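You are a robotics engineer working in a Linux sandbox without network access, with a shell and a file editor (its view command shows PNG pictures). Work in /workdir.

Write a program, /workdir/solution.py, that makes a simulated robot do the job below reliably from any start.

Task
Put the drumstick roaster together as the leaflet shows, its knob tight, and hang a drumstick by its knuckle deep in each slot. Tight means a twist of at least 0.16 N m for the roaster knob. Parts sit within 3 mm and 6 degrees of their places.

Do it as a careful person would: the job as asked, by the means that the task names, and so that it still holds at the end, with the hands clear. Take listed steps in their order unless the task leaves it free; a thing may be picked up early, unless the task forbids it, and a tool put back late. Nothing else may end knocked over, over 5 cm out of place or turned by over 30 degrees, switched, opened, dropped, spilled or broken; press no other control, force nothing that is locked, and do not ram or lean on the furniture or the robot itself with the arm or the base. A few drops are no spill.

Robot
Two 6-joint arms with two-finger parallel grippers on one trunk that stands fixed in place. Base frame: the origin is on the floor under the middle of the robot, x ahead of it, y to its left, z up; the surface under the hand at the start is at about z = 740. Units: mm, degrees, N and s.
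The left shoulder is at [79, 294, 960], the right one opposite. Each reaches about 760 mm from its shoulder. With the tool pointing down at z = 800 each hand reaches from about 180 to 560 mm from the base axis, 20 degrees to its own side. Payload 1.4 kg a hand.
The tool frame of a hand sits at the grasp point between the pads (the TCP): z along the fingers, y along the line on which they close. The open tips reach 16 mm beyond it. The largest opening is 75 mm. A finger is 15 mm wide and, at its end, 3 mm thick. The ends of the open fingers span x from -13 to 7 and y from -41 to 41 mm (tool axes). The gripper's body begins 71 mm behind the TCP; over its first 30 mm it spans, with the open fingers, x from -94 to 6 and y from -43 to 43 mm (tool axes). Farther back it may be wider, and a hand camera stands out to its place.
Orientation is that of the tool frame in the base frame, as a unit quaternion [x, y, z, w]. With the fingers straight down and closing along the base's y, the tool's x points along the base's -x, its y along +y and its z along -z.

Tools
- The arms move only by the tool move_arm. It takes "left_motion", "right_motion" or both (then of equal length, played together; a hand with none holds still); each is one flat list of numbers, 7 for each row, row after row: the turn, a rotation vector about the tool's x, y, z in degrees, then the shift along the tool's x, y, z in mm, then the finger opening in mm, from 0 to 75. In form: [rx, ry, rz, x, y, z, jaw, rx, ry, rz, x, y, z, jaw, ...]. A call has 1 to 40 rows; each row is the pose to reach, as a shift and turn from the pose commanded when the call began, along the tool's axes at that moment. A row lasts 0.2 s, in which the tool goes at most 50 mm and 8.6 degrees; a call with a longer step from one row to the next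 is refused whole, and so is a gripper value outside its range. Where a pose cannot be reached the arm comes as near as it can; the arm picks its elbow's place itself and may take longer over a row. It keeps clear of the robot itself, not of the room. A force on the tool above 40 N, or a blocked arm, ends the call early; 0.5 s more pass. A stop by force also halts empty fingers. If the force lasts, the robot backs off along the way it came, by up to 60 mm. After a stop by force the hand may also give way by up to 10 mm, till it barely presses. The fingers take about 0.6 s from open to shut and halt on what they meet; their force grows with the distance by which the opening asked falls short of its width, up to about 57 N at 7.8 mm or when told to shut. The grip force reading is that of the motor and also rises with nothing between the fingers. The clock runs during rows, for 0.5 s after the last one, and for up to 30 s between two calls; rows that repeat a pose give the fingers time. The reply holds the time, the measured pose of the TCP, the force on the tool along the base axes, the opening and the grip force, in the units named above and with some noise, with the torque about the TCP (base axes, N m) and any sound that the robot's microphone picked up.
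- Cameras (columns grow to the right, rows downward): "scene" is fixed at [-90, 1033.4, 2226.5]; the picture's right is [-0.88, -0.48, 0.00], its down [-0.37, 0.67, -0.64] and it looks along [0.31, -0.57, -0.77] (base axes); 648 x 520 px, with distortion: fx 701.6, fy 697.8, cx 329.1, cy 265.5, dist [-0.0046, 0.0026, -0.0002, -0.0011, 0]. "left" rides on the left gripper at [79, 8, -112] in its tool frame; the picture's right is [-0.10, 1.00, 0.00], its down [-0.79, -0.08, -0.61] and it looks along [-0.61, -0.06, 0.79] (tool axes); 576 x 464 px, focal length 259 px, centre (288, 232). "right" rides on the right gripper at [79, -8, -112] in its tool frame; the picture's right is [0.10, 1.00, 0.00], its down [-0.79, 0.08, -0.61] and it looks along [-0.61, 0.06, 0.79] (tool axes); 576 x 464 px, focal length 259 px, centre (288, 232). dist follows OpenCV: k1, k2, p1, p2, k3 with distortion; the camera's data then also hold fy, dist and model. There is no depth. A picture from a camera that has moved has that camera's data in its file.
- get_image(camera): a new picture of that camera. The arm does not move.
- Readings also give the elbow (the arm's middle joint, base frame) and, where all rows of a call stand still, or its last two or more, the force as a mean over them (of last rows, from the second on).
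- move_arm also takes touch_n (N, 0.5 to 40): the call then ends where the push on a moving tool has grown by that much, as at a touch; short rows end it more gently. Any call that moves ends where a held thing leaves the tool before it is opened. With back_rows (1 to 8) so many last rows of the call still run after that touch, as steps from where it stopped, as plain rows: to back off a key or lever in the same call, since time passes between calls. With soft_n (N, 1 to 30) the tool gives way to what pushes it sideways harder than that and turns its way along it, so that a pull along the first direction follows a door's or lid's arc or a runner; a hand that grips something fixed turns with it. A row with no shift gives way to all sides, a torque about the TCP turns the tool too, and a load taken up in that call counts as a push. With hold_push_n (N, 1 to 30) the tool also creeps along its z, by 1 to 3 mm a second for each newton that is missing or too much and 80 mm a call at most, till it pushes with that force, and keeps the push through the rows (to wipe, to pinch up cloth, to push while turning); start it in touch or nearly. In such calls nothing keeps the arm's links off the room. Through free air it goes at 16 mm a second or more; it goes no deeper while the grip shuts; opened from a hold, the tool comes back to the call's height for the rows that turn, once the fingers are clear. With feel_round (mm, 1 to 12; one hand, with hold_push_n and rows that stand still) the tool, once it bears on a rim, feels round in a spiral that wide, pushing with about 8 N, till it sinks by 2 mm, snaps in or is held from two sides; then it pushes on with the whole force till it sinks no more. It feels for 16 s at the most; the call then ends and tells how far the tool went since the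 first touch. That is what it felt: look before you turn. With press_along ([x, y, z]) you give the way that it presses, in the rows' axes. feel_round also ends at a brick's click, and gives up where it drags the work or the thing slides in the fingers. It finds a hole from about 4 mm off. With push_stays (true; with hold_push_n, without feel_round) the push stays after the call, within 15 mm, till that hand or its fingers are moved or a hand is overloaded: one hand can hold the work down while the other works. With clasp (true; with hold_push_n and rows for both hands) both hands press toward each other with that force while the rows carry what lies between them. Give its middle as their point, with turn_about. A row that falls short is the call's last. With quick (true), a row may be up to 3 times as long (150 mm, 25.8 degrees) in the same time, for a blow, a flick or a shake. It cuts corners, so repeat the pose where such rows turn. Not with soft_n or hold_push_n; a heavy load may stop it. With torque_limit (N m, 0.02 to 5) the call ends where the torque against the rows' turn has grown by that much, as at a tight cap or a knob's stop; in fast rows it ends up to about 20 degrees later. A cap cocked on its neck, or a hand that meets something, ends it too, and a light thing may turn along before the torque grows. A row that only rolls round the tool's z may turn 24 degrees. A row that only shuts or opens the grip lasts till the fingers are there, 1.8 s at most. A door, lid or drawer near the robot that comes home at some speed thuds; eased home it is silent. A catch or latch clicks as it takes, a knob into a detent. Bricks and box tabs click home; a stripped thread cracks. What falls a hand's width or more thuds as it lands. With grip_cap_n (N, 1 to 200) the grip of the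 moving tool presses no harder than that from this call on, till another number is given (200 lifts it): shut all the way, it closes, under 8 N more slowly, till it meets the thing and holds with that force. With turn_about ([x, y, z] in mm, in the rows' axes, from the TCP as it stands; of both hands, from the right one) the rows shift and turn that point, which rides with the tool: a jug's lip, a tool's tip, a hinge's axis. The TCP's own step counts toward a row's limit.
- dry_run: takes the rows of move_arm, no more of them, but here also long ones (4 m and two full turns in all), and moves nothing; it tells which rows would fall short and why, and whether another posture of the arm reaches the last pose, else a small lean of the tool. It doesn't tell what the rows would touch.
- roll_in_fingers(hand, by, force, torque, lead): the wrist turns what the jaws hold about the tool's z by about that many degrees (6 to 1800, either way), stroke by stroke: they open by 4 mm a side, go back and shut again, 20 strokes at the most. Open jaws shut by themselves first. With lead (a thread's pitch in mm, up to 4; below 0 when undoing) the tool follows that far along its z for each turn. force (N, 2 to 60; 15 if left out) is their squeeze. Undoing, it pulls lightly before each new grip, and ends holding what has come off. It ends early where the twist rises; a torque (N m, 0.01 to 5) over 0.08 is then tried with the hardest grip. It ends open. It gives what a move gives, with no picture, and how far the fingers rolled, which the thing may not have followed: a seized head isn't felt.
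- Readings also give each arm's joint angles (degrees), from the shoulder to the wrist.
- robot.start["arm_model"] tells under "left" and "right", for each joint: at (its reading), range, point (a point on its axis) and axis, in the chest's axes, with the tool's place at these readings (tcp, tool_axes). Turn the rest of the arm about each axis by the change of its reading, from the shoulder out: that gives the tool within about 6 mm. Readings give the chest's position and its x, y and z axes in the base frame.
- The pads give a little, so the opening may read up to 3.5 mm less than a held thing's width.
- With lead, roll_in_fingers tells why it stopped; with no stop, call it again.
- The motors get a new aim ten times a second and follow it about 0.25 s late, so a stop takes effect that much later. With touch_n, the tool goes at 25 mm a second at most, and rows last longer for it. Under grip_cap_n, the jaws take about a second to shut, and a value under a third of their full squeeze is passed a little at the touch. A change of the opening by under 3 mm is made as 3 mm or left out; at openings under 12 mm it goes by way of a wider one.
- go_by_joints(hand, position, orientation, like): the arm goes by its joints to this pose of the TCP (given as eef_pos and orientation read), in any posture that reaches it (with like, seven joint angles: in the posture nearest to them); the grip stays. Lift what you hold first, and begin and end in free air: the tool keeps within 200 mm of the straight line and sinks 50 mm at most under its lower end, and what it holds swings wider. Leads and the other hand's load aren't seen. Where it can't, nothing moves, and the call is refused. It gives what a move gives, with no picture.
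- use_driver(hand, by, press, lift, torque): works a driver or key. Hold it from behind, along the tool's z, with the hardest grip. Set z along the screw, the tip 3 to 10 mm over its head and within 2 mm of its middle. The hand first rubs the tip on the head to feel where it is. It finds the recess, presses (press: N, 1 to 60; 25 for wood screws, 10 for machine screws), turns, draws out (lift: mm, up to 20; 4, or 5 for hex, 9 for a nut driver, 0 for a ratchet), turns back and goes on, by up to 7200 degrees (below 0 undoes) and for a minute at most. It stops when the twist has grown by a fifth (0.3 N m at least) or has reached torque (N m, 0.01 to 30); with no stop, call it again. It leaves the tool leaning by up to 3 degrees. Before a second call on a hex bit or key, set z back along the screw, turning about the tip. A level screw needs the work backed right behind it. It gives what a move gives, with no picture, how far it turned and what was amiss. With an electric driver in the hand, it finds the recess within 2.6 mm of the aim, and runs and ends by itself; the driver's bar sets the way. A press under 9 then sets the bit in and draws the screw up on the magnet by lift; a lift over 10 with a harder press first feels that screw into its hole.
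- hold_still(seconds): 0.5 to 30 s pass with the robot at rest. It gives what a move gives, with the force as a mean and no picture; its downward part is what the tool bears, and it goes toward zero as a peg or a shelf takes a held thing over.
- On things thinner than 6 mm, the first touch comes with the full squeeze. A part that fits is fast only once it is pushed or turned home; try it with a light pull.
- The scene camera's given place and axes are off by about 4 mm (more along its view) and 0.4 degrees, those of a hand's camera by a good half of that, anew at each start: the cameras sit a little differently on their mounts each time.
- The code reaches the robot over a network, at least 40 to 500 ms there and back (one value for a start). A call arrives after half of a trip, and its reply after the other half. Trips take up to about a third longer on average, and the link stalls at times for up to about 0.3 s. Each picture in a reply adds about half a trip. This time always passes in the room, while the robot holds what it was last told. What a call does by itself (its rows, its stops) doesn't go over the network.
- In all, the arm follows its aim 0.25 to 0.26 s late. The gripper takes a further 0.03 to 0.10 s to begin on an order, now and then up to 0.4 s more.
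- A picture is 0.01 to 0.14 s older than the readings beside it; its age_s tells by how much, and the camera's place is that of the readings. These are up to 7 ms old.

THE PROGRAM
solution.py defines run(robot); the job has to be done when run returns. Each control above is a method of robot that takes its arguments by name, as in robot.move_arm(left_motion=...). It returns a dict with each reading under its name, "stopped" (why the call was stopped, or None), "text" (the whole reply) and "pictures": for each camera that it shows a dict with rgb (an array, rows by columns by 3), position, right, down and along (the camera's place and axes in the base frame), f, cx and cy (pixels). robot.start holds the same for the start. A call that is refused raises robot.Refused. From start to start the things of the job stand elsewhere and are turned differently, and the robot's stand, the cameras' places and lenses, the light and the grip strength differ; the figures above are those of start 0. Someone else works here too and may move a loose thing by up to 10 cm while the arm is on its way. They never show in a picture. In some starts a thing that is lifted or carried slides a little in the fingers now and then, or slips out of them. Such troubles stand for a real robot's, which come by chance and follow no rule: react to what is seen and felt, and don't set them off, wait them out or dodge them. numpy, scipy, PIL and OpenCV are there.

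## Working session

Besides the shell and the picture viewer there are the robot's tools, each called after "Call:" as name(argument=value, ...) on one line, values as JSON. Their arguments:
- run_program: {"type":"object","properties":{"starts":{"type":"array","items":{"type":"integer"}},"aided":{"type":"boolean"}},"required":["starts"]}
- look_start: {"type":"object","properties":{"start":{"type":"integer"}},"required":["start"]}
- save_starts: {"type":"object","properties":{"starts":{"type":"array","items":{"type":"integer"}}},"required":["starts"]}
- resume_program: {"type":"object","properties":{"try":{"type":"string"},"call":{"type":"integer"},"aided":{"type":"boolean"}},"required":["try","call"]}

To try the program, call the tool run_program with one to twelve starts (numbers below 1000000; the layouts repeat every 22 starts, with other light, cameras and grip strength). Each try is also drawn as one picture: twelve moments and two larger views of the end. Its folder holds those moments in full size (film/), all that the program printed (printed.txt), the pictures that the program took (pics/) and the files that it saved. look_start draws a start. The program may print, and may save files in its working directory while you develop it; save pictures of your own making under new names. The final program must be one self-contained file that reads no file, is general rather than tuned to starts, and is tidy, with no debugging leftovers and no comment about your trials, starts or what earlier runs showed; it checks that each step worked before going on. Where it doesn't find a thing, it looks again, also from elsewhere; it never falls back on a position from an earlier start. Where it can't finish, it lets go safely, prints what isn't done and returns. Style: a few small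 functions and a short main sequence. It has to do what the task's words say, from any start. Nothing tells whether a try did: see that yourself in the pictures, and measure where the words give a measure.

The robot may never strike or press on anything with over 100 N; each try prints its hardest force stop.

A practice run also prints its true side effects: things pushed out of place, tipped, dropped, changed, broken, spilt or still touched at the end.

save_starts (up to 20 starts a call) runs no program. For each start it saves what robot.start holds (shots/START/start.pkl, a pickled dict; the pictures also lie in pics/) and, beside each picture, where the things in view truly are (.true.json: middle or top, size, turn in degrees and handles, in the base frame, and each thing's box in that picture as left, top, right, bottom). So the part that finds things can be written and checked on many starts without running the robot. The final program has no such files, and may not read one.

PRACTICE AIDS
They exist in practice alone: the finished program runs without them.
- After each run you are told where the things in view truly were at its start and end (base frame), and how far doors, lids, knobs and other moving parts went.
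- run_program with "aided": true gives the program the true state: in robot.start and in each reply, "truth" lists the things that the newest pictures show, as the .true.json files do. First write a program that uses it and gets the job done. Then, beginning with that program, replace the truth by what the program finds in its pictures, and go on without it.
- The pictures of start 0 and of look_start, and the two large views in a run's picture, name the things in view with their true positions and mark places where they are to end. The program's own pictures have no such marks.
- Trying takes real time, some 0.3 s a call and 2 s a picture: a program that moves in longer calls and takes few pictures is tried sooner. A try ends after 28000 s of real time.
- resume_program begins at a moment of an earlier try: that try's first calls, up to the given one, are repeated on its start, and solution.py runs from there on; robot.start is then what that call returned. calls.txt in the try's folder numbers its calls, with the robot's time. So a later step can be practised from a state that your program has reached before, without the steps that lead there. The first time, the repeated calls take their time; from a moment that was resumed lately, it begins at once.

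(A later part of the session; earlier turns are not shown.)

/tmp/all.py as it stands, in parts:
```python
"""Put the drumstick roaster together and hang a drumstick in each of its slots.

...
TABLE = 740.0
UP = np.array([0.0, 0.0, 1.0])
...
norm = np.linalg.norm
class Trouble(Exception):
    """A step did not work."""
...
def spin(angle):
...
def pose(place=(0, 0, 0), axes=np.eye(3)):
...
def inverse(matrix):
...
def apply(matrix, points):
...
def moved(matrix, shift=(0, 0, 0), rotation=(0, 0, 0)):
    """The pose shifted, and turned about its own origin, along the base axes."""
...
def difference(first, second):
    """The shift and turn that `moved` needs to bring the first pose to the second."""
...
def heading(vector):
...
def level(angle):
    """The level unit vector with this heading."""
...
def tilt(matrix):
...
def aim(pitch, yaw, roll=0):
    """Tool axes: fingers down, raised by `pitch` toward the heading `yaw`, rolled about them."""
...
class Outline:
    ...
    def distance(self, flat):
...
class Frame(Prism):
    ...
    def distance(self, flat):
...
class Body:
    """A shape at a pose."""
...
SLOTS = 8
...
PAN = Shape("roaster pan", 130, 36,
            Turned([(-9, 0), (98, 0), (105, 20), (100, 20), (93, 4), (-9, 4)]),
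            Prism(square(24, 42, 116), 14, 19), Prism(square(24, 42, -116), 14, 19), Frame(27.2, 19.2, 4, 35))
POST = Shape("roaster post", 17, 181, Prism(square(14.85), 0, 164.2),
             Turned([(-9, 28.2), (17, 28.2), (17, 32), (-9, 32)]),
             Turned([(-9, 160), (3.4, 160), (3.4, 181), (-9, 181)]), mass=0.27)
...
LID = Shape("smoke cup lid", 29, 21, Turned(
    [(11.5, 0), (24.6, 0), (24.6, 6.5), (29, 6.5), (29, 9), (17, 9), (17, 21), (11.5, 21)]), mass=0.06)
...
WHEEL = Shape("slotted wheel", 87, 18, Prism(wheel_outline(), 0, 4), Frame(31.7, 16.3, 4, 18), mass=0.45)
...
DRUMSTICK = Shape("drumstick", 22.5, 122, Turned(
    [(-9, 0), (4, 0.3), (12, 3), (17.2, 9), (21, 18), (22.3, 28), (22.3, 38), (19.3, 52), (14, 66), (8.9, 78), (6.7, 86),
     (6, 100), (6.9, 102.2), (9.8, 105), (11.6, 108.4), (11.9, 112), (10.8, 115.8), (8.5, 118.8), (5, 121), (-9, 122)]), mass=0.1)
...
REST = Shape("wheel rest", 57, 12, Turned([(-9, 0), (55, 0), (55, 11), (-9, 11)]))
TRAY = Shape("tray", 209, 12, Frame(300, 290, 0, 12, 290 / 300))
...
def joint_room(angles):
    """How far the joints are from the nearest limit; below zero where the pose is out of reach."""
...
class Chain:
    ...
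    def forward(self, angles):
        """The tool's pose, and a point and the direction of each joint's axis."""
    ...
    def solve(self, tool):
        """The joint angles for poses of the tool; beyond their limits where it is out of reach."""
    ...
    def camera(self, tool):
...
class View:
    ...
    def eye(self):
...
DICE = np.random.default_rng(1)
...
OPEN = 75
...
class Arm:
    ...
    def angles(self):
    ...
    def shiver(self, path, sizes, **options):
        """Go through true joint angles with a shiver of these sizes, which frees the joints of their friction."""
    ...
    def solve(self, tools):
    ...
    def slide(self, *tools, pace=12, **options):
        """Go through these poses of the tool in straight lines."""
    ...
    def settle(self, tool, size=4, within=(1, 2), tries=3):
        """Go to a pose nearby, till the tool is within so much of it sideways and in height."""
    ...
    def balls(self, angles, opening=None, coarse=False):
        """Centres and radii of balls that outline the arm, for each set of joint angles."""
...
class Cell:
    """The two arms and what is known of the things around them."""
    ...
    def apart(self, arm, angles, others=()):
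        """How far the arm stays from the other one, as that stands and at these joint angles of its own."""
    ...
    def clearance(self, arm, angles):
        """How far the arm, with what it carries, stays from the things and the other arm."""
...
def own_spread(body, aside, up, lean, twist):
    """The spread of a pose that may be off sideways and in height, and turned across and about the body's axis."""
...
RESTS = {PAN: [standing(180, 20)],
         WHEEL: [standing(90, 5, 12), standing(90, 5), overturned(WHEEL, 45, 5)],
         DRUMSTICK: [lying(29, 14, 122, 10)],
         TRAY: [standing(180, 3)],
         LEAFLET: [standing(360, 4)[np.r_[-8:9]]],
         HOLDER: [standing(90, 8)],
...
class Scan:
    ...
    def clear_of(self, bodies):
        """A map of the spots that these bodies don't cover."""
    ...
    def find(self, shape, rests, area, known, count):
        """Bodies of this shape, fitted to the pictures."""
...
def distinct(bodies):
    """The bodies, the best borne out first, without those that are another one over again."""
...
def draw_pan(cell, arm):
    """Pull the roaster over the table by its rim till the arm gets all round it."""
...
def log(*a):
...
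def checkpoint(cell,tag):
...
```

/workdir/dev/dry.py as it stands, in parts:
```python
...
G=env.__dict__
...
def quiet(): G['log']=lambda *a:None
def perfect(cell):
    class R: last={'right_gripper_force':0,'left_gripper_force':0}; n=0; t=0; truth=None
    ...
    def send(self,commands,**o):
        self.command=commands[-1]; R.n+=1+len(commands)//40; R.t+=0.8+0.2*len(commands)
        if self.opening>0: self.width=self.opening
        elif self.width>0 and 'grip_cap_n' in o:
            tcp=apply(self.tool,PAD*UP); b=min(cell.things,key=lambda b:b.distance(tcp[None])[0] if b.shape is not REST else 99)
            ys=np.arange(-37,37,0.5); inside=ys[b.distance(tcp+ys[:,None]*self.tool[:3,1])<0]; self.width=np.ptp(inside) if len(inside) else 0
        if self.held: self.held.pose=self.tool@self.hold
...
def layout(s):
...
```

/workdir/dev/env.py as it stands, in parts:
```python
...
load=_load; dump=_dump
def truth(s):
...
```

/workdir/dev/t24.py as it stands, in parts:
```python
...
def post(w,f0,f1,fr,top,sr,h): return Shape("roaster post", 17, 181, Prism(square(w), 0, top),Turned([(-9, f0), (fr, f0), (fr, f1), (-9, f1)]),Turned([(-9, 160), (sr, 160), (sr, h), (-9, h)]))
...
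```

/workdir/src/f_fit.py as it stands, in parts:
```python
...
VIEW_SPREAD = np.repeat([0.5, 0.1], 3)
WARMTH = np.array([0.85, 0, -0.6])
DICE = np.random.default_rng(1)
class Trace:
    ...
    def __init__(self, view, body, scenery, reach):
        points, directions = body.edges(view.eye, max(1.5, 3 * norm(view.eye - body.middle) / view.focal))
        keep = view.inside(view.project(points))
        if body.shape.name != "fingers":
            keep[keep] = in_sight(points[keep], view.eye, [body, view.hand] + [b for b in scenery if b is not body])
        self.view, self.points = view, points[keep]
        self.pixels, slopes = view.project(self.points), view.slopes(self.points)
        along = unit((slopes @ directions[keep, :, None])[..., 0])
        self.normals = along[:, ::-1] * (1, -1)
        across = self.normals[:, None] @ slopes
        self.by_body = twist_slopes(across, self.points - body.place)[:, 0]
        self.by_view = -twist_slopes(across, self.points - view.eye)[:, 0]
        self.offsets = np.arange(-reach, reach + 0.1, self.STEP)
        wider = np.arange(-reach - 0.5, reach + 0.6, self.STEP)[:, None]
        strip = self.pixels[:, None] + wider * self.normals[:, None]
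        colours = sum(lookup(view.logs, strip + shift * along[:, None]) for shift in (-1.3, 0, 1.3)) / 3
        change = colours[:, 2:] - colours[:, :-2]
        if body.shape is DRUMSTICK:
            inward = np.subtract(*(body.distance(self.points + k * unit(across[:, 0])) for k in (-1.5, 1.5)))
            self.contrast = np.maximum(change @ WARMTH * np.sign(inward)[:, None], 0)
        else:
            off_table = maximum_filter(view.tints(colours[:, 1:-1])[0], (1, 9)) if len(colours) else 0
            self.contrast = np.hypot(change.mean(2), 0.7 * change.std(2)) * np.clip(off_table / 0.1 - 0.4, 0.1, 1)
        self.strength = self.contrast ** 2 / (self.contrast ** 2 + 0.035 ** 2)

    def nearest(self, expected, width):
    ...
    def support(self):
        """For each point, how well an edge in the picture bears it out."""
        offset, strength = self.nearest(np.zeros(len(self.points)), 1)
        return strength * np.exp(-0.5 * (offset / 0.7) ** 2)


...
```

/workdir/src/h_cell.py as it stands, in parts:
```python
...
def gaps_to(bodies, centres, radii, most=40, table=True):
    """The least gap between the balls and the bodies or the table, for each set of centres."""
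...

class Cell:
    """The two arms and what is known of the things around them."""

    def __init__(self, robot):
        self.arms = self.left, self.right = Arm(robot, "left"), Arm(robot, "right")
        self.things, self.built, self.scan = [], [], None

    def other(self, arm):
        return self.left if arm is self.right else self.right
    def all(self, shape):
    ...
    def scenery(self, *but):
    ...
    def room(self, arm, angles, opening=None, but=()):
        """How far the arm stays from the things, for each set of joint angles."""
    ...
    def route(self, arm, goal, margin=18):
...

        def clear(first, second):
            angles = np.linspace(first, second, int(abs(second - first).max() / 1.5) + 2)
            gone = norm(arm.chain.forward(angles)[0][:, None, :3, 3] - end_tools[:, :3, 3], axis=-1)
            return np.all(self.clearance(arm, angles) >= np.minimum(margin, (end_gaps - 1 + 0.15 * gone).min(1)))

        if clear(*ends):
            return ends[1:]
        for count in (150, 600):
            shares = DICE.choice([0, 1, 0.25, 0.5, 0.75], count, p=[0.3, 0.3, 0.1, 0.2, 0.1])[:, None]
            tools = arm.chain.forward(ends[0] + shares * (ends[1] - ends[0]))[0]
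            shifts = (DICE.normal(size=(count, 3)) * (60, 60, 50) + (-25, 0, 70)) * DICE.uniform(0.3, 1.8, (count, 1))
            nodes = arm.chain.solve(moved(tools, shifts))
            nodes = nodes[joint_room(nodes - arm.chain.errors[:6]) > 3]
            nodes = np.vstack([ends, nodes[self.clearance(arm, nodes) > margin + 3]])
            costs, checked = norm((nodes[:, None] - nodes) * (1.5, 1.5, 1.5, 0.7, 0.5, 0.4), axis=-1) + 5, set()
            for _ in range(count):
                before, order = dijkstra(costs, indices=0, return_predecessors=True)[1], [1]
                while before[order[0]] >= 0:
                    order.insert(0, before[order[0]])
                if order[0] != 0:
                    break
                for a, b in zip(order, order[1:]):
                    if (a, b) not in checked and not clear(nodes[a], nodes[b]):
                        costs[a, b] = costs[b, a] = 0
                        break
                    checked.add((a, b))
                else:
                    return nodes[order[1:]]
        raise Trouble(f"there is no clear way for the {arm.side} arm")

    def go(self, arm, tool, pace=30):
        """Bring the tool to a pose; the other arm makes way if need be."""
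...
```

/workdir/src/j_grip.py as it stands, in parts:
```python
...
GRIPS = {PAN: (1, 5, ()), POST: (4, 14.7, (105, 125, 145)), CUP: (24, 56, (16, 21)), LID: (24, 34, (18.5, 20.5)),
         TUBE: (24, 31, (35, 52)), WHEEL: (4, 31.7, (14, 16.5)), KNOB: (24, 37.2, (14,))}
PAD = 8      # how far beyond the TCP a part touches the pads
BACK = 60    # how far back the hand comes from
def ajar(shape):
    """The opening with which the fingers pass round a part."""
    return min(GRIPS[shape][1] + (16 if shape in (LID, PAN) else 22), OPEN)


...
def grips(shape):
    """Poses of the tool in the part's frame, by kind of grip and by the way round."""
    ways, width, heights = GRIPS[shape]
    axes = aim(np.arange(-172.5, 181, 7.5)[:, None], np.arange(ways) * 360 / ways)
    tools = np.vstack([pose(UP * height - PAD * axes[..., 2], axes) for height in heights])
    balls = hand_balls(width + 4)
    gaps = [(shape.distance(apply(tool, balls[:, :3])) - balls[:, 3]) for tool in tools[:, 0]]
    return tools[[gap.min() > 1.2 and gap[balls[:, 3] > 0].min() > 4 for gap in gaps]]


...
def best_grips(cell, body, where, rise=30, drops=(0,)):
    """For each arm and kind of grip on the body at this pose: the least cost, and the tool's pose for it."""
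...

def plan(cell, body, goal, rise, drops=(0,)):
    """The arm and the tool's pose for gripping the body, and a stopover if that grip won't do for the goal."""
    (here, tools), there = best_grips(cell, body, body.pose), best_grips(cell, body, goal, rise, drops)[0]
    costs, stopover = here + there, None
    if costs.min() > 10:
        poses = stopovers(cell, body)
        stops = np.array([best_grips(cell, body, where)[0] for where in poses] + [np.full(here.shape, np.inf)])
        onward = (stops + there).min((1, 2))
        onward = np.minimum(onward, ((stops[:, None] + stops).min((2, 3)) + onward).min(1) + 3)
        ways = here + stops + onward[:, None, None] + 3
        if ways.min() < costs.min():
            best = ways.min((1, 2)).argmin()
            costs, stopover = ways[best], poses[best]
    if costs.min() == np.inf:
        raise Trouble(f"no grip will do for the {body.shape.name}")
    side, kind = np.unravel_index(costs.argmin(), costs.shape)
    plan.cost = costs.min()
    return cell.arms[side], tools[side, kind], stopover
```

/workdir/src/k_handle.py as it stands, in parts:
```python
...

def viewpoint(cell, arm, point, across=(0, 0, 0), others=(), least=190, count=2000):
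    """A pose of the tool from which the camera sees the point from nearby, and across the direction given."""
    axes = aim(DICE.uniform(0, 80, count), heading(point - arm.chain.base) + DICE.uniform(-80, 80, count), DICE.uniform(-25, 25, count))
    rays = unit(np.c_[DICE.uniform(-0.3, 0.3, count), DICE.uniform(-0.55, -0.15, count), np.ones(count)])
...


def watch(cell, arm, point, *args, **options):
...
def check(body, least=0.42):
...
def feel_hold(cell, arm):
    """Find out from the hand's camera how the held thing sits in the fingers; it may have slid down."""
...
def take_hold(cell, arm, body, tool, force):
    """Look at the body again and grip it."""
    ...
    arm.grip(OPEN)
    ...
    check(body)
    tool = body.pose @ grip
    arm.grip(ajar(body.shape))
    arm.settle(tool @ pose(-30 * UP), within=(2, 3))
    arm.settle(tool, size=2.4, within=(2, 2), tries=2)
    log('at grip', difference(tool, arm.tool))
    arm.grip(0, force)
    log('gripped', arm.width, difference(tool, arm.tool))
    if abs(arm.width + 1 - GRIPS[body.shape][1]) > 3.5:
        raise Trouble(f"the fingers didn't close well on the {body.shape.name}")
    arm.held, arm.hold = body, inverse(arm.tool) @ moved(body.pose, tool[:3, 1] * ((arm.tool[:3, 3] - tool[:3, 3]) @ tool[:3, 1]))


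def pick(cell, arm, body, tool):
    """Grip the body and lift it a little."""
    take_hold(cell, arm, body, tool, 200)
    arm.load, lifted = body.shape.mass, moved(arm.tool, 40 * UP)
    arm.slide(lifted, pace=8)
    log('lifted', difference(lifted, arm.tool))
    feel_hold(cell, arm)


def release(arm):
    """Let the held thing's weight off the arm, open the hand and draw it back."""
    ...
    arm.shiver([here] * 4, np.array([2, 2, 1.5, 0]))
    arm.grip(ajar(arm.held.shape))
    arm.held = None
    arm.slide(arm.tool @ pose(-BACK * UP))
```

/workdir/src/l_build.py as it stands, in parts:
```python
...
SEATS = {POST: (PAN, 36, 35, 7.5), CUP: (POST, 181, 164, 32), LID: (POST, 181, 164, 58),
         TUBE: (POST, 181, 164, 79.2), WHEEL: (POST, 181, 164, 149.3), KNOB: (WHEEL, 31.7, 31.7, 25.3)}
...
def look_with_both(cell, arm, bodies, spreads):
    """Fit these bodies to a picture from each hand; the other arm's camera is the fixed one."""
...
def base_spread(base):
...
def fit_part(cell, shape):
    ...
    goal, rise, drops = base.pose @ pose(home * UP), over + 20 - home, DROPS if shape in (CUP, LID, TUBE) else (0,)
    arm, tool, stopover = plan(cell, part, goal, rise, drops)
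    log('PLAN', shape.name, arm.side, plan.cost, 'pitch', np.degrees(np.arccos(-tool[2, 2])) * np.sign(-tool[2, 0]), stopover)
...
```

View /workdir/viz/m1.png

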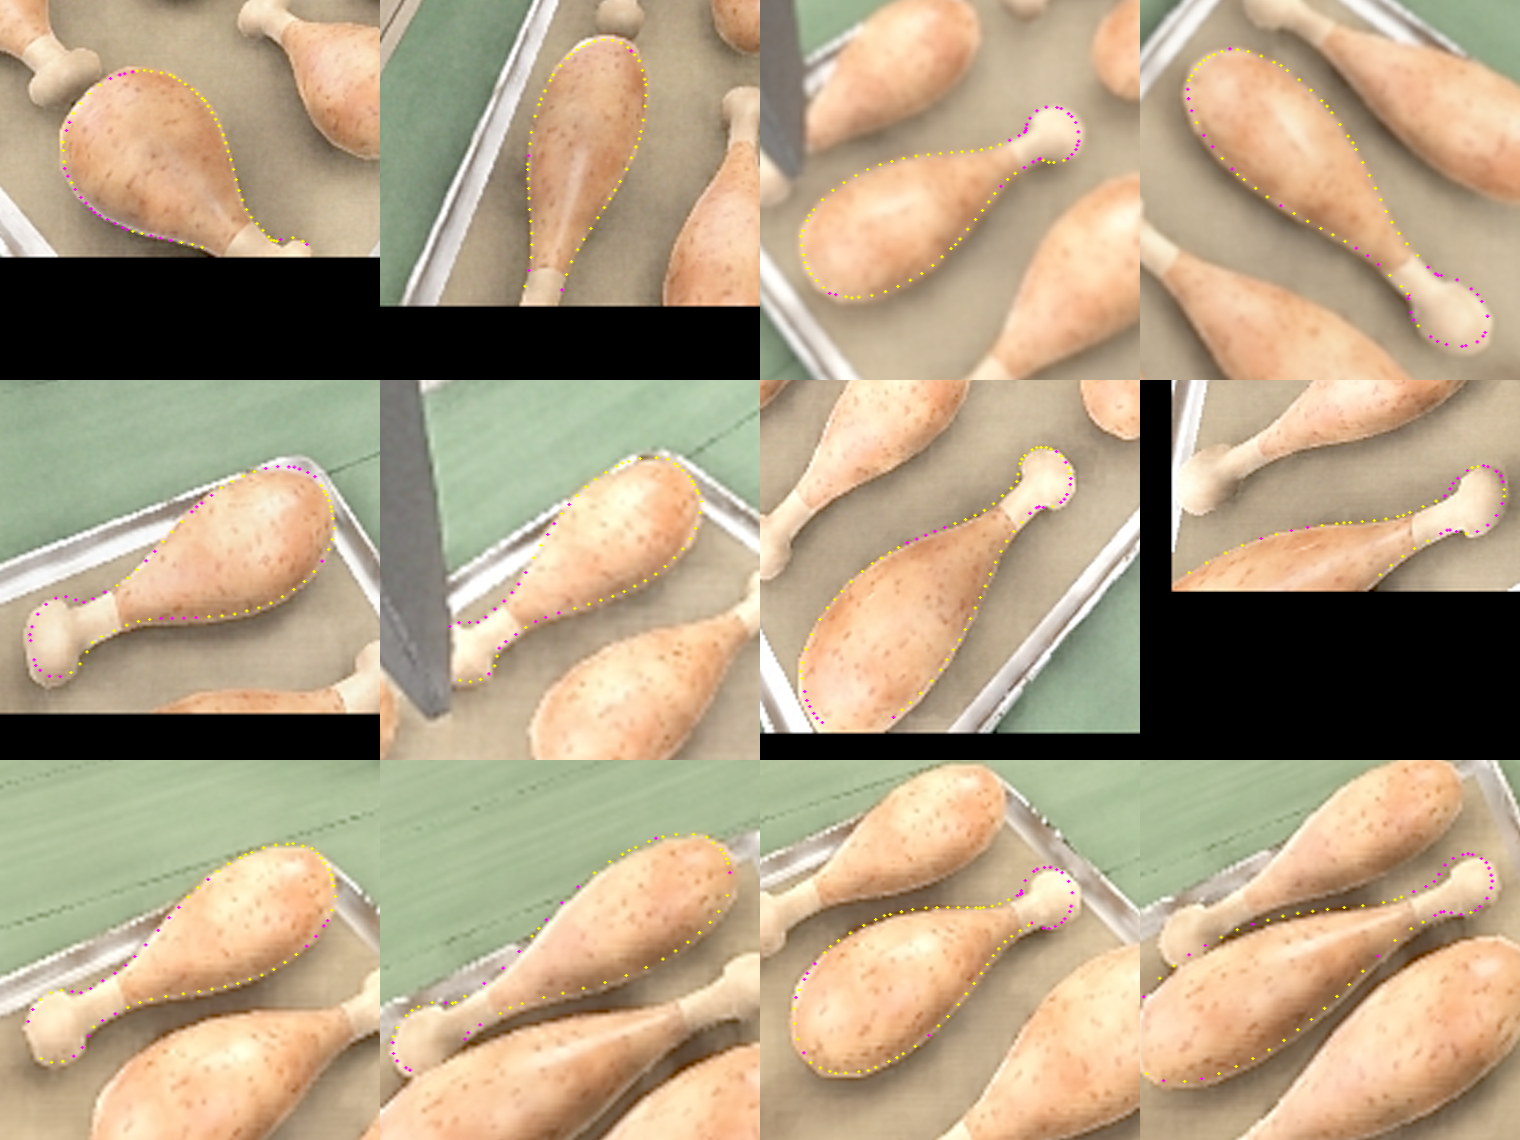

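```bash
cd /workdir; python - <<'E'
p='/workdir/src/f_fit.py'; s=open(p).read()
s=s.replace("WARMTH = np.array([0.85, 0, -0.6])","MEAT, BONE = np.array([0.85, 0, -0.6]), np.array([0.65, 0.2, -0.15])    # how their colours stand out")
s=s.replace("""            self.contrast = np.maximum(change @ WARMTH * np.sign(inward)[:, None], 0)
""","""            hues = np.where((self.points - body.place) @ body.pose[:3, 2:3] > 86, BONE, MEAT) * np.sign(inward)[:, None]
            self.contrast, self.leeway = np.maximum((change * hues[:, None]).sum(2), 0), 1.1
""")
s=s.replace("""np.clip(off_table / 0.1 - 0.4, 0.1, 1)
""","""np.clip(off_table / 0.1 - 0.4, 0.1, 1)
            self.leeway = 0.7
""")
s=s.replace("np.exp(-0.5 * (offset / 0.7) ** 2)","np.exp(-0.5 * (offset / self.leeway) ** 2)")
open(p,'w').write(s)
E
cd dev; cat > t31.py <<'E'
from env import *
for f in sys.argv[1:]:
    cell=load(glob.glob(f'/workdir/runs/{f}/cp_36.pkl')[0])[0]; s=int(f.split('start')[1])
    cell.things=[b for b in cell.things if b.shape is not DRUMSTICK]; sc=cell.scan; t=time.time()
    area=sc.clear_of([b for b in cell.things if b.shape is not TRAY])
    F=distinct(sc.find(DRUMSTICK,RESTS[DRUMSTICK][0],area,cell.things,17))
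    TT=np.array([t['centre'] for t in truth(s) if 'drumstick' in t['name']])
    print(f,round(time.time()-t))
    for b in F:
        k=norm(TT-b.middle,axis=1).argmin(); print('  %.2f'%b.support,(b.middle-TT[k]).round(),round(tilt(b.pose)),end=';')
    print()
E
python t31.py 021_start1 021_start7 021_start4 013_start13
```

```text
021_start1 5
  0.71 [-3. -8. -0.] 97;  0.71 [-6. -6. -0.] 99;  0.70 [-2. -4.  1.] 97;  0.68 [-5. -5.  0.] 96;  0.67 [-6. -8. -1.] 96;  0.66 [-5. -3.  0.] 98;  0.65 [-4. -7. -2.] 97;  0.62 [-3. -5.  0.] 97;  0.37 [  2. -61.  -1.] 100;
021_start7 4
  0.71 [  3. -19.  -2.] 98;  0.71 [  5. -17.  -5.] 94;  0.69 [  8. -11.  -1.] 96;  0.69 [  5. -18.   2.] 97;  0.68 [  2. -12.  -1.] 96;  0.66 [  2. -11.  -1.] 95;  0.65 [  8. -17.  -1.] 99;  0.60 [  7. -12.   1.] 94;  0.41 [ 14. -68.   1.] 101;
021_start4 5
  0.75 [  7. -13.   3.] 93;  0.73 [  7. -12.  -0.] 98;  0.71 [  9. -13.   2.] 100;  0.68 [ 8. -9.  3.] 100;  0.68 [  5. -10.   2.] 100;  0.67 [  5. -12.   2.] 94;  0.67 [  4. -10.   2.] 97;  0.63 [ 8. -8.  3.] 97;
013_start13 5
  0.75 [ 6. -8. -0.] 100;  0.71 [11. -7. -3.] 97;  0.68 [ 7. -9. -1.] 98;  0.68 [ 9. -7. -1.] 97;  0.68 [ 7. -9.  0.] 98;  0.67 [10. -7. -0.] 98;  0.67 [ 8. -5. -0.] 98;  0.64 [10. -6. -1.] 96;
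```

```bash
cd /workdir; python - <<'E'
p='/workdir/src/j_grip.py'; s=open(p).read()
s=s.replace("""KNOB: (24, 37.2, (14,))}""","""KNOB: (24, 37.2, (14,)),
         DRUMSTICK: (72, 44, (32,))}""")
s=s.replace("""(16 if shape in (LID, PAN) else 22)""","""{LID: 16, PAN: 16, DRUMSTICK: 12}.get(shape, 22)""")
s=s.replace("""    axes = aim(np.arange(-172.5, 181, 7.5)[:, None], np.arange(ways) * 360 / ways)
""","""    pitches = np.arange(-172.5, 181, 7.5)
    if shape is DRUMSTICK:
        pitches = pitches[abs(abs(pitches) - 97.5) < 16]
    axes = aim(pitches[:, None], np.arange(ways) * 360 / ways)
""")
s=s.replace('''def plan(cell, body, goal, rise, drops=(0,)):
    """The arm and the tool's pose for gripping the body, and a stopover if that grip won't do for the goal."""
    (here, tools), there = best_grips(cell, body, body.pose), best_grips(cell, body, goal, rise, drops)[0]
''','''def plan(cell, body, there):
    """The arm and the tool's pose for gripping the body, and a stopover if that grip won't do for the goal.

    `there` holds what each arm and kind of grip cost at the goal."""
    here, tools = best_grips(cell, body, body.pose)
''')
open(p,'w').write(s)
p='/workdir/src/l_build.py'; s=open(p).read()
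s=s.replace("plan(cell, part, goal, rise, drops)","plan(cell, part, best_grips(cell, part, goal, rise, drops)[0])")
open(p,'w').write(s)
p='/workdir/src/k_handle.py'; s=open(p).read()
old=s[s.index("    tool = body.pose @ grip\n"):s.index("def pick(")]
new='''    arm.grip(ajar(body.shape))
    arm.settle(body.pose @ grip @ pose(-30 * UP), within=(2, 3))
    close_on(arm, body, body.pose @ grip, GRIPS[body.shape][1], force)


def close_on(arm, body, tool, width, force):
    """Move in the last bit and shut the fingers on the body, which has this width there."""
    arm.settle(tool, size=2.4, within=(2, 2), tries=2)
    log('at grip', difference(tool, arm.tool))
    arm.grip(0, force)
    log('gripped', arm.width, _R.last[arm.side + '_gripper_force'], difference(tool, arm.tool))
    if abs(arm.width + 1 - width) > 3.5:
        raise Trouble(f"the fingers didn't close well on the {body.shape.name}")
    arm.held, arm.hold = body, inverse(arm.tool) @ moved(body.pose, tool[:3, 1] * ((arm.tool[:3, 3] - tool[:3, 3]) @ tool[:3, 1]))


'''
s=s.replace(old,new).replace("take_hold(cell, arm, body, tool, 200)","take_hold(cell, arm, body, tool, GENTLE if body.shape is DRUMSTICK else 200)")
s=s.replace("arm.grip(ajar(arm.held.shape))\n    arm.held = None","arm.held = None\n    arm.grip(min(arm.width + 17, OPEN))")
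s=s.replace("def viewpoint(","GENTLE = 8    # the grip's force on meat\n\n\ndef viewpoint(",1)
open(p,'w').write(s)
E
cat > src/n_hang.py <<'E'
# ---------------------------------------------------------------- hanging the drumsticks

KNUCKLE, KNUCKLE_WIDTH = 111, 23.5   # where the knuckle is on a drumstick
NECK = 102.8                         # where a hanging drumstick meets the wheel's top
DEEP, OUTSIDE = 66.5, 104            # how far from the post it is at the end of a slot, and before its mouth
RAISED = 5.5                         # how much higher than it will hang it is slid in


def knuckle_grip(lean):
    """The tool's pose in the frame of a drumstick that it holds by the knuckle."""
    return pose(KNUCKLE * UP - PAD * aim(lean, 0)[..., 2], aim(lean, 0))


def in_slot(wheel, slot, radius=DEEP, raised=0, turned=0):
    return wheel.pose @ pose(np.multiply.outer(radius, level(360 / SLOTS * slot)) + np.multiply.outer(4 - NECK + raised, UP), spin(turned))


def hanging_costs(cell, arm, slot, grips):
    """What speaks against sliding a drumstick into the slot, by each of these grips and each way round."""
    wheel, turns = cell.all(WHEEL)[0], np.arange(0, 360, 10)
    outer, inner = (in_slot(wheel, slot, radius, RAISED, turns) @ grips[:, None] for radius in (OUTSIDE, DEEP))
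    stops = arm.chain.solve(np.stack([outer, inner, inner @ pose(-BACK * UP), moved(outer, 15 * UP)]))
    joints, costs = joint_room(stops - arm.chain.errors[:6]).min(0), np.full(outer.shape[:2], np.inf)
    good = joints > 6
    if good.any():
        gaps = cell.room(arm, stops[:3, good].reshape(-1, 6), 40, [wheel, *cell.all(DRUMSTICK)]).reshape(3, -1).min(0)
        lean = 1 + inner[good][:, 2, 2] + 0.5 * (stops[1, good, 5] / 60) ** 2
        costs[good] = np.where(gaps > 5, 12 / joints[good] + 8 / np.maximum(gaps, 5) + lean, np.inf)
    return costs, turns


def gap_between(arm, angles, other, other_angles):
    (centres, radii), (balls, widths) = arm.balls(angles, 56), other.balls(other_angles, 56)
    return (norm(centres[:, :, None] - balls[:, None], axis=-1) - radii[:, None] - widths).min()


def meeting(cell, giver, taker, grip, count=1500):
    """Poses of both tools in which one hand can take the drumstick from the other by this grip."""
    places = DICE.uniform((300, -200, TABLE + 120), (520, 200, TABLE + 280), (count, 3))
    yaws = heading((places - taker.chain.base).T) + DICE.uniform(-40, 40, count)
    taking = pose(places, aim(DICE.uniform(10, 80, count), yaws, DICE.uniform(-40, 40, count)))[:, None]
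    sticks = taking @ inverse(grip) @ pose(axes=spin(np.arange(0, 360, 15)))
    giving, taking = np.broadcast_arrays(sticks @ inverse(giver.hold), taking)
    giving, taking, sticks = (poses.reshape(-1, 4, 4) for poses in (giving, taking, sticks))
    stops = [arm.chain.solve(np.stack([tools, tools @ pose(-BACK * UP)], 1)) for arm, tools in ((giver, giving), (taker, taking))]
    joints = np.minimum(joint_room(stops[0]), joint_room(stops[1])).min(1)
    costs = 15 / np.maximum(joints - 6, 0.01) + (sticks[:, 2, 3] - TABLE) / 100 + 2 * (1 - sticks[:, 2, 2])
    costs += np.maximum(cell.scan.top.distance(sticks[:, :2, 3]) + 130, 0) / 40
    for k in np.argsort(costs)[:min((costs < 12).sum(), 400)]:
        if (min(cell.room(arm, angles[k], OPEN, [giver.held]).min() for arm, angles in zip((giver, taker), stops)) > 25
                and gap_between(giver, stops[0][k, :1], taker, stops[1][k]) > 30
                and gaps_to(cell.scenery(giver.held), apply(sticks[k], DRUMSTICK.skin), 0) > 30):
            log('meeting', costs[k], joints[k], taking[k, :3, 3], stops[0][k, 0].round(), stops[1][k, 0].round(), 'tilt', tilt(sticks[k]))
            return giving[k], taking[k]
    raise Trouble("the hands find no place to meet")


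def hand_over(cell, giver, taker, grip):
    """Pass a drumstick that is held by its meat to the other hand, which takes it by the knuckle."""
    stick = giver.held
    giving, taking = meeting(cell, giver, taker, grip)
    grip = inverse(giving @ giver.hold) @ taking
    cell.go(giver, giving)
    taker.grip(OPEN)
    cell.go(taker, taking @ pose(-BACK * UP))
    look_with_both(cell, giver, [stick], [own_spread(stick, 3, 3, 3, 0.1)])
    check(stick)
    taker.grip(50)
    taker.settle(stick.pose @ grip @ pose(-15 * UP), within=(2, 3))
    look_with_both(cell, giver, [stick], [own_spread(stick, 1.5, 1.5, 1, 0.1)])
    check(stick)
    close_on(taker, stick, stick.pose @ grip, KNUCKLE_WIDTH, 25)
    taker.load = DRUMSTICK.mass
    release(giver)
    feel_hold(cell, taker)


def slide_in(cell, arm, slot):
    """Slide the drumstick that the arm holds by its knuckle to the end of the slot, and leave it there."""
    stick, wheel, other = arm.held, cell.all(WHEEL)[0], cell.other(arm)
    costs, turns = hanging_costs(cell, arm, slot, inverse(arm.hold)[None])
    if costs.min() == np.inf:
        raise Trouble("the drumstick can't be brought to its slot as it is held")

    def tool_at(radius, raised):
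        return in_slot(wheel, slot, radius, raised, turns[costs.argmin()]) @ inverse(arm.hold)

    cell.go(arm, tool_at(OUTSIDE + 8, RAISED + 10), pace=20)
    neck = apply(in_slot(wheel, slot, OUTSIDE - 15), NECK * UP)
    stops = arm.solve(np.array([tool_at(DEEP, 0), tool_at(DEEP, 0) @ pose(-BACK * UP)]))
    watch(cell, other, neck, arm.chain.camera(arm.tool)[:3, 3] - neck, stops)
    for attempt in range(4):
        look_with_both(cell, arm, [stick, wheel], [own_spread(stick, 1.5, 1.5, 2, 0.1), base_spread(wheel)])
        check(stick), check(wheel)
        arm.settle(tool_at(OUTSIDE - 4, RAISED))
        log('mouth', difference(tool_at(OUTSIDE - 4, RAISED), arm.tool), 'hold', apply(arm.hold, KNUCKLE * UP))
        radii = np.r_[np.arange(OUTSIDE - 4, DEEP - 4, -1.5), [DEEP - 4] * 3]
        arm.shiver(arm.solve(tool_at(radii, RAISED)), np.r_[np.full(len(radii) - 3, 2), 1.6, 1.2, 0])
        log('slid', apply(inverse(in_slot(wheel, slot) @ pose(axes=spin(45 * slot))) @ stick.pose, NECK * UP) - NECK * UP)
        look_with_both(cell, arm, [stick, wheel], [own_spread(stick, 1.5, 1.5, 2, 0.1), base_spread(wheel)])
        if depth(wheel, stick) < DEEP + 3.5:
            break
        arm.slide(tool_at(OUTSIDE + 4, RAISED))
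    else:
        raise Trouble("a drumstick won't go into its slot")
    log('depth', depth(wheel, stick))
    arm.settle(tool_at(DEEP - 1, 1), size=2.4, tries=1)
    release(arm)
    stick.pose = in_slot(wheel, slot)
    look_with_both(cell, arm, [stick, wheel], [own_spread(stick, 2, 1.5, 3, 0.1), base_spread(wheel)])
    log('HUNG', slot, depth(wheel, stick), difference(in_slot(wheel, slot), stick.pose))
    check(stick)
    cell.hung[slot] = stick


def depth(wheel, stick):
    """How far the drumstick's neck is from the post."""
    return norm(apply(inverse(wheel.pose) @ stick.pose, NECK * UP)[:2])


def hang_one(cell):
    """One hand picks a drumstick up by its meat; the other takes it by the knuckle and hangs it in a free slot."""
    wheel, grips_there = cell.all(WHEEL)[0], knuckle_grip(np.arange(15, 50, 7.5))
    options = []
    for arm in cell.arms:
        slots = sorted(set(range(SLOTS)) - set(cell.hung), key=lambda slot: -norm(in_slot(wheel, slot)[:3, 3] - arm.chain.base))
        costs = [hanging_costs(cell, arm, slot, grips_there)[0].min(1) for slot in slots]
        options.append(next(((c.min(), slot, grips_there[c.argmin()]) for c, slot in zip(costs, slots) if c.min() < np.inf), (np.inf,)))
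    there = np.array([[option[0]] for option in options[::-1]])
    loose = [stick for stick in cell.all(DRUMSTICK) if stick not in cell.hung.values()]
    stick = min(loose, key=lambda stick: (best_grips(cell, stick, stick.pose)[0] + there).min())
    giver, tool, stopover = plan(cell, stick, there)
    taker = cell.other(giver)
    _, slot, grip = options[cell.arms.index(taker)]
    log('HANG', giver.side, plan.cost, stick.middle, 'slot', slot, 'lean', np.degrees(np.arccos(-grip[2, 2])), 'tilt', np.degrees(np.arcsin(tool[2, 1])), stopover)
    pick(cell, giver, stick, tool)
    hand_over(cell, giver, taker, grip)
    slide_in(cell, taker, slot)
    checkpoint(cell, 'hung')


E
sed -i 's/self.things, self.built, self.scan = \[\], \[\], None/self.things, self.built, self.hung, self.scan = [], [], {}, None/' src/h_cell.py
cd dev; python - <<'E'
p='dry.py'; s=open(p).read()
s=s.replace("ys=np.arange(-37,37,0.5); inside=ys[b.distance(tcp+ys[:,None]*self.tool[:3,1])<0]; self.width=np.ptp(inside) if len(inside) else 0",
"ys=np.arange(-37,37,0.5); inside=ys[np.min([b.distance(tcp+ys[:,None]*self.tool[:3,1]+dz*self.tool[:3,2]) for dz in (-5,0)],0)<0]; self.width=np.ptp(inside) if len(inside) else 0")
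s=s.replace("b.distance(tcp[None])[0] if b.shape is not REST else 99","b.distance(tcp[None])[0]+(3 if b.shape is POST else 0) if b.shape is not REST else 99")
s+='''
def assembled(s):
    cell=layout(s); pan=cell.all(PAN)[0]
    for sh,(below,_,_,home) in SEATS.items():
        if not cell.all(sh): cell.things.append(Body(sh,np.eye(4)))
        b=cell.all(sh)[0]; b.pose=cell.all(below)[0].pose@pose(UP*home); cell.built.append(b)
    return cell
'''
open(p,'w').write(s)
E
cat > t32.py <<'E'
from dry import *
for s in map(int,sys.argv[1:]):
    cell=assembled(s); R=perfect(cell); t=time.time()
    G['log']=lambda *a: print(' ',*[round(float(x),1) if isinstance(x,float) else x for x in a]) if a[0] in('HANG','meeting','DRAW') else None
    print('LAYOUT',s)
    try:
        draw_pan(cell,cell.right)
        for k in range(8): hang_one(cell)
    except Trouble as e: print('TROUBLE',e)
    print(R.n,round(R.t),round(time.time()-t))
E
python t32.py 0 2>&1 | cut -c1-200
```

```text
LAYOUT 0
  DRAW [-113.14 -113.14    0.  ] D 571.3 415.7
  HANG left 1.9 [509.  407.  761.5] slot 3 lean 22.5 tilt -5.0 None
  meeting 2.2 26.0 [467.21 163.33 957.68] [ 12.  42.   9.  40. -62. -80.] [ 44.  51. -43.  35.  18.   6.] tilt 29.0
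  HANG left 2.0 [576.  413.  761.5] slot 2 lean 22.5 tilt -5.0 None
  meeting 2.8 22.3 [497.37 -25.03 984.2 ] [-17.  37.  26. -54. -58.  30.] [25. 21.  3. 16. 18. 16.] tilt 34.6
  HANG left 2.2 [522.  265.  761.5] slot 4 lean 22.5 tilt -9.9 None
  meeting 2.8 19.8 [466.71 149.44 979.44] [ 11.  33.  24.  17. -66. -98.] [ 41.  50. -43.  37.  30. -10.] tilt 32.1
  HANG left 2.4 [589.  271.  761.5] slot 1 lean 30.0 tilt -9.9 None
  meeting 2.3 36.0 [ 486.64   19.6  1007.15] [-17.  23.  40. -51. -42.  27.] [ 29.  26. -10.  27.  32. -26.] tilt 25.2
  HANG left 2.3 [443.  401.  761.5] slot 5 lean 30.0 tilt 9.9 None
  meeting 2.4 43.5 [ 519.82  -25.66 1011.68] [-23.  25.  30. -42. -33.  26.] [ 22.  28. -13.  28.  24.  17.] tilt 32.1
  HANG left 2.5 [455.  259.  761.5] slot 0 lean 37.5 tilt 9.9 None
  meeting 2.1 28.4 [481.04  42.   954.96] [-12.  28.  36. -38. -53.  39.] [38. 23. 10.  1. -4. 34.] tilt 28.9
TROUBLE there is no clear way for the right arm
275 458 43
```

```bash
cd /workdir/dev; sed -i "s/except Trouble as e: print('TROUBLE',e)/except Trouble as e: print('TROUBLE',e,[(f.name,f.line[:60]) for f in _tb.extract_tb(e.__traceback__)][2:-1])/; s/^from dry import \*/from dry import *\nimport traceback as _tb/" t32.py; sed -i "s/('HANG','meeting','DRAW')/('HANG','DRAW')/" t32.py; python t32.py 0 2>&1 | tail -3 | cut -c1-400
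```

```text
  HANG left 2.5 [455.  259.  761.5] slot 0 lean 37.5 tilt 9.9 None
TROUBLE there is no clear way for the right arm [('slide_in', 'cell.go(arm, tool_at(OUTSIDE + 8, RAISED + 10), pace=20)'), ('go', 'arm.follow(self.route(arm, goal), pace)')]
275 458 46
```

```bash
cd /workdir/dev; cat > t33.py <<'E'
from dry import *
cell=assembled(0); R=perfect(cell); quiet()
draw_pan(cell,cell.right)
route=Cell.route
def r(self,arm,goal,margin=18):
    try: return route(self,arm,goal,margin)
    except Trouble:
        dump((cell,arm.side,goal),'/tmp/fail.pkl')
        A=np.linspace(arm.angles,goal,12); print(A[[0,-1]]); print(self.clearance(arm,A),self.room(arm,A,but=[arm.held]),self.apart(arm,A),arm.chain.forward(A)[0][[0,-1],:3,3],self.other(arm).tool[:3,3],sep='\n'); raise
Cell.route=r
for k in range(8): hang_one(cell)
E
python t33.py 2>&1 | head -8 | cut -c1-300
```

```text
Traceback (most recent call last):
  File "/workdir/dev/t33.py", line 6, in r
    try: return route(self,arm,goal,margin)
                ~~~~~^^^^^^^^^^^^^^^^^^^^^^
  File "/tmp/all.py", line 982, in route
    raise Trouble(f"there is no clear way for the {arm.side} arm")
env.Trouble: there is no clear way for the right arm
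```

```bash
cd /workdir/dev; cat > t34.py <<'E'
from dry import *
cell,side,goal=load('/tmp/fail.pkl'); arm=getattr(cell,side); self=cell
A=np.linspace(arm.angles,goal,12); print(A[[0,-1]]); print(self.clearance(arm,A),self.room(arm,A,but=[arm.held]),self.apart(arm,A),arm.chain.forward(A)[0][[0,-1],:3,3],self.other(arm).tool[:3,3],sep='\n')
for b in cell.things:
    sk=apply(arm.chain.forward(goal)[0]@arm.hold,DRUMSTICK.skin); g=gaps_to([b],sk,0)
    if g<40: print(b.shape.name,g)
E
sed -i 's/^        dump((cell,arm.side,goal),.*/        for a in cell.arms: a.robot=None\n        sc=cell.scan; cell.scan=None; dump((cell,arm.side,goal),"\/tmp\/fail.pkl")/' t33.py; python t33.py 2>/dev/null | head -8; python t34.py | tail -4
```

```text
[[ 37.7   23.23   9.63   1.24  -3.86  33.52]
 [  7.4    1.78  28.36  28.95  22.2  -32.46]]
[ 11.04  18.36  18.44   0.02 -15.25 -15.5  -15.45 -14.85 -14.18  -6.08   1.43  15.77]
[27.45 18.36 18.44 11.86  8.75  5.2   2.36 -0.75  8.66 15.29 16.75 18.88]
[ 11.04  34.61  58.92  83.36 107.55 131.22 154.19 176.31 197.47 217.57 235.73 252.01]
[[ 480.83   41.7   954.28]
 [ 411.75 -213.    930.42]]
[472.31 142.82 899.34]
 [ 411.75 -213.    930.42]]
[472.31 142.82 899.34]
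slotted wheel 15.769313366390232
drumstick 26.99878803915599
```

```bash
cd /workdir; python - <<'E'
p='/workdir/src/h_cell.py'; s=open(p).read()
s=s.replace("for count in (150, 600):","for count, stray in ((150, 0), (500, 4), (1500, 10)):")
s=s.replace("""            nodes = arm.chain.solve(moved(tools, shifts))
""","""            nodes = arm.chain.solve(moved(tools, shifts)) + stray * DICE.normal(size=(count, 6)) * DICE.uniform(size=(count, 1))
""")
s=s.replace("""shifts = (DICE.normal(size=(count, 3)) * (60, 60, 50) + (-25, 0, 70)) * DICE.uniform(0.3, 1.8, (count, 1))""","""shifts = (DICE.normal(size=(count, 3)) * (60, 60, 50) + (-25, 0, 70)) * DICE.uniform(0.3, 1.8 + stray / 10, (count, 1))""")
open(p,'w').write(s)
E
cd dev; python - <<'E'
from dry import *
cell,side,goal=load('/tmp/fail.pkl'); arm=getattr(cell,side)
for k in range(4):
    t=time.time()
    try: r=cell.route(arm,goal); print(arm.chain.forward(r)[0][:,:3,3].round().tolist(),round(time.time()-t,1))
    except Trouble as e: print(e,time.time()-t)
E
```

```text
[[483.0, -17.0, 1029.0], [448.0, -155.0, 1080.0], [380.0, -263.0, 1017.0], [407.0, -249.0, 970.0], [412.0, -213.0, 930.0]] 4.3
[[501.0, -115.0, 1087.0], [446.0, -254.0, 1008.0], [415.0, -228.0, 941.0], [412.0, -213.0, 930.0]] 11.6
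[[543.0, -158.0, 1067.0], [463.0, -283.0, 959.0], [412.0, -213.0, 930.0]] 31.9
[[529.0, -127.0, 1032.0], [437.0, -249.0, 966.0], [412.0, -213.0, 930.0]] 26.5
```

```bash
cd /workdir; python - <<'E'
p='/workdir/src/h_cell.py'; s=open(p).read()
s=s.replace("for count, stray in ((150, 0), (500, 4), (1500, 10)):","for count, stray in ((300, 0), (800, 4), (1600, 10)):")
s=s.replace("norm((nodes[:, None] - nodes) * (1.5, 1.5, 1.5, 0.7, 0.5, 0.4), axis=-1) + 5, set()","(((nodes[:, None] - nodes) * (1.5, 1.5, 1.5, 0.7, 0.5, 0.4)) ** 2).sum(-1) + 50, set()")
s=s.replace("for _ in range(count):\n                before","for _ in range(count // 8):\n                before")
s=s.replace("""                else:
                    return nodes[order[1:]]
""","""                else:
                    return shortened(nodes[order], clear)
""")
s=s.replace('''class Cell:''','''def shortened(way, clear):
    """The corners of a way after its first, without those that can be cut."""
    if len(way) < 2:
        return way[:0]
    skip = next(k for k in range(len(way) - 1, 0, -1) if k == 1 or clear(way[0], way[k]))
    return np.vstack([way[skip], shortened(way[skip:], clear)])


class Cell:''')
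open(p,'w').write(s)
p='/workdir/src/n_hang.py'; s=open(p).read()
s=s.replace("tool_at(OUTSIDE + 8, RAISED + 10)","tool_at(OUTSIDE + 15, RAISED + 10)")
s=s.replace("for radius in (OUTSIDE, DEEP))","for radius in (OUTSIDE + 15, DEEP))")
open(p,'w').write(s)
E
cd dev; python - <<'E'
from dry import *
cell,side,goal=load('/tmp/fail.pkl'); arm=getattr(cell,side)
for k in range(5):
    t=time.time()
    try: r=cell.route(arm,goal); print(arm.chain.forward(r)[0][:,:3,3].round().tolist(),round(time.time()-t,1))
    except Trouble as e: print(e,time.time()-t)
E
(python t32.py 0 3 10 13 > /tmp/a.txt 2>&1 &  python t32.py 2 14 18 1 > /tmp/b.txt 2>&1; wait); cat /tmp/a.txt /tmp/b.txt | cut -c1-250
```

```text
[[461.0, -117.0, 1080.0], [402.0, -182.0, 1091.0], [393.0, -202.0, 1069.0], [424.0, -257.0, 971.0], [412.0, -213.0, 930.0]] 0.7
[[504.0, -141.0, 1090.0], [461.0, -243.0, 1007.0], [437.0, -247.0, 958.0], [412.0, -213.0, 930.0]] 0.6
[[392.0, -55.0, 1079.0], [363.0, -161.0, 1094.0], [406.0, -240.0, 1017.0], [434.0, -257.0, 950.0], [412.0, -213.0, 930.0]] 0.8
[[372.0, -83.0, 1122.0], [440.0, -233.0, 1020.0], [414.0, -250.0, 954.0], [412.0, -213.0, 930.0]] 1.4
[[350.0, -66.0, 1057.0], [328.0, -158.0, 1062.0], [394.0, -230.0, 1023.0], [402.0, -241.0, 972.0], [412.0, -213.0, 930.0]] 0.9
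LAYOUT 0
  DRAW [-113.14 -113.14    0.  ] D 571.3 415.7
  HANG left 2.1 [509.  407.  761.5] slot 3 lean 30.0 tilt -5.0 None
  HANG left 2.1 [576.  413.  761.5] slot 2 lean 22.5 tilt -5.0 None
  HANG left 2.2 [522.  265.  761.5] slot 4 lean 22.5 tilt -9.9 None
  HANG left 2.4 [589.  271.  761.5] slot 1 lean 30.0 tilt -9.9 None
  HANG left 2.3 [443.  401.  761.5] slot 5 lean 30.0 tilt 9.9 None
  HANG left 2.5 [455.  259.  761.5] slot 0 lean 37.5 tilt 9.9 None
  HANG left 3.1 [655.  277.  761.5] slot 6 lean 30.0 tilt -19.8 None
  HANG left 3.3 [643.  418.  761.5] slot 7 lean 30.0 tilt -24.8 None
380 638 26
LAYOUT 3
  DRAW [-110.   -190.53    0.  ] D 602.0 420.4
  HANG left 2.0 [472.  438.  761.5] slot 2 lean 30.0 tilt -5.0 None
  HANG left 2.0 [538.  446.  761.5] slot 3 lean 30.0 tilt -0.0 None
  HANG left 2.2 [489.  297.  761.5] slot 1 lean 37.5 tilt -9.9 None
  HANG left 2.3 [556.  305.  761.5] slot 4 lean 37.5 tilt -5.0 None
  HANG left 2.2 [405.  429.  761.5] slot 0 lean 30.0 tilt 9.9 None
  HANG left 2.4 [423.  288.  761.5] slot 5 lean 30.0 tilt 9.9 None
  HANG left 2.4 [622.  314.  761.5] slot 7 lean 30.0 tilt -14.9 None
  HANG left 2.5 [605.  455.  761.5] slot 6 lean 30.0 tilt -14.9 None
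378 636 22
LAYOUT 10
  DRAW [-114.68  -80.3     0.  ] D 573.7 435.5
  HANG left 2.3 [453.  383.  761.5] slot 4 lean 30.0 tilt -5.0 None
  HANG left 2.1 [516.  406.  761.5] slot 5 lean 30.0 tilt -5.0 None
  HANG left 2.4 [501.  249.  761.5] slot 3 lean 30.0 tilt -9.9 None
  HANG left 2.3 [564.  272.  761.5] slot 6 lean 30.0 tilt 9.9 None
  HANG left 2.4 [390.  361.  761.5] slot 2 lean 30.0 tilt 9.9 None
  HANG left 2.3 [579.  428.  761.5] slot 7 lean 37.5 tilt -14.9 None
  HANG left 2.3 [438.  227.  761.5] slot 1 lean 30.0 tilt -9.9 None
  HANG left 2.4 [627.  294.  761.5] slot 0 lean 30.0 tilt -14.9 None
380 644 24
LAYOUT 13
  DRAW [-114.68  -80.3     0.  ] D 500.5 373.4
  HANG left 1.7 [451.  260.  761.5] slot 6 lean 22.5 tilt -0.0 None
  HANG left 2.0 [516.  244.  761.5] slot 7 lean 22.5 tilt -5.0 None
  HANG left 2.0 [416.  122.  761.5] slot 5 lean 22.5 tilt -0.0 None
  HANG left 2.1 [581.  228.  761.5] slot 0 lean 30.0 tilt -5.0 None
  HANG left 2.1 [481.  106.  761.5] slot 4 lean 30.0 tilt -9.9 None
  HANG left 2.2 [546.   90.  761.5] slot 1 lean 30.0 tilt -9.9 None
  HANG left 3.2 [611.   74.  761.5] slot 3 lean 30.0 tilt -19.8 None
  HANG left 3.2 [646.  211.  761.5] slot 2 lean 22.5 tilt -19.8 None
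380 641 19
LAYOUT 2
  DRAW [-114.68  -80.3     0.  ] D 546.1 409.9
  HANG left 2.0 [496.  357.  761.5] slot 0 lean 30.0 tilt -5.0 None
  HANG left 1.8 [557.  328.  761.5] slot 7 lean 22.5 tilt -0.0 None
  HANG left 2.0 [435.  228.  761.5] slot 1 lean 22.5 tilt -9.9 None
  HANG left 2.0 [496.  200.  761.5] slot 6 lean 30.0 tilt -0.0 None
  HANG left 2.1 [436.  385.  761.5] slot 2 lean 30.0 tilt 9.9 None
  HANG left 2.1 [375.  257.  761.5] slot 5 lean 37.5 tilt 9.9 None
  HANG left 2.1 [556.  171.  761.5] slot 3 lean 37.5 tilt -9.9 None
  HANG left 2.5 [617.  299.  761.5] slot 4 lean 30.0 tilt -19.8 None
379 631 24
LAYOUT 14
  DRAW [-114.68  -80.3     0.  ] D 555.5 417.7
  HANG left 2.0 [506.  355.  761.5] slot 1 lean 30.0 tilt -5.0 None
  HANG left 2.0 [573.  349.  761.5] slot 0 lean 22.5 tilt -0.0 None
  HANG left 2.2 [493.  214.  761.5] slot 2 lean 22.5 tilt -9.9 None
  HANG left 2.3 [560.  208.  761.5] slot 7 lean 30.0 tilt -5.0 None
  HANG left 2.3 [439.  361.  761.5] slot 3 lean 30.0 tilt 9.9 None
  HANG left 2.4 [426.  220.  761.5] slot 6 lean 37.5 tilt 9.9 None
  HANG left 2.7 [627.  202.  761.5] slot 4 lean 30.0 tilt -19.8 None
  HANG left 2.8 [640.  343.  761.5] slot 5 lean 30.0 tilt -19.8 None
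379 634 28
LAYOUT 18
  DRAW [-93.97 -34.2    0.  ] D 465.9 366.0
  HANG left 1.6 [383.  323.  761.5] slot 0 lean 22.5 tilt -0.0 None
  HANG left 1.7 [445.  298.  761.5] slot 1 lean 22.5 tilt -5.0 None
  HANG left 1.9 [508.  273.  761.5] slot 7 lean 22.5 tilt -0.0 None
  HANG left 2.0 [330.  191.  761.5] slot 2 lean 30.0 tilt -0.0 None
  HANG left 2.0 [393.  166.  761.5] slot 6 lean 30.0 tilt -9.9 None
  HANG left 2.0 [455.  141.  761.5] slot 3 lean 30.0 tilt -0.0 None
  HANG left 1.9 [517.  116.  761.5] slot 5 lean 30.0 tilt -5.0 None
  HANG left 1.9 [570.  248.  761.5] slot 4 lean 30.0 tilt -5.0 None
380 642 23
LAYOUT 1
  DRAW [-28.19 -10.26   0.  ] D 400.9 370.9
  HANG left 1.9 [397.  221.  761.5] slot 0 lean 22.5 tilt -5.0 None
  HANG left 1.9 [464.  218.  761.5] slot 1 lean 22.5 tilt -0.0 None
  HANG right 2.0 [323.   83.  761.5] slot 2 lean 45.0 tilt 14.9 None
TROUBLE the right camera can't get a view [('pick', 'take_hold(cell, arm, body, tool, GENTLE if body.shape is DRU'), ('take_hold', 'watch(cell, arm, tool[:3, 3] if body.shape is PAN else body.'), ('watch', 'tool = viewpoint(cell, arm, point, *args, *
110 185 12
```

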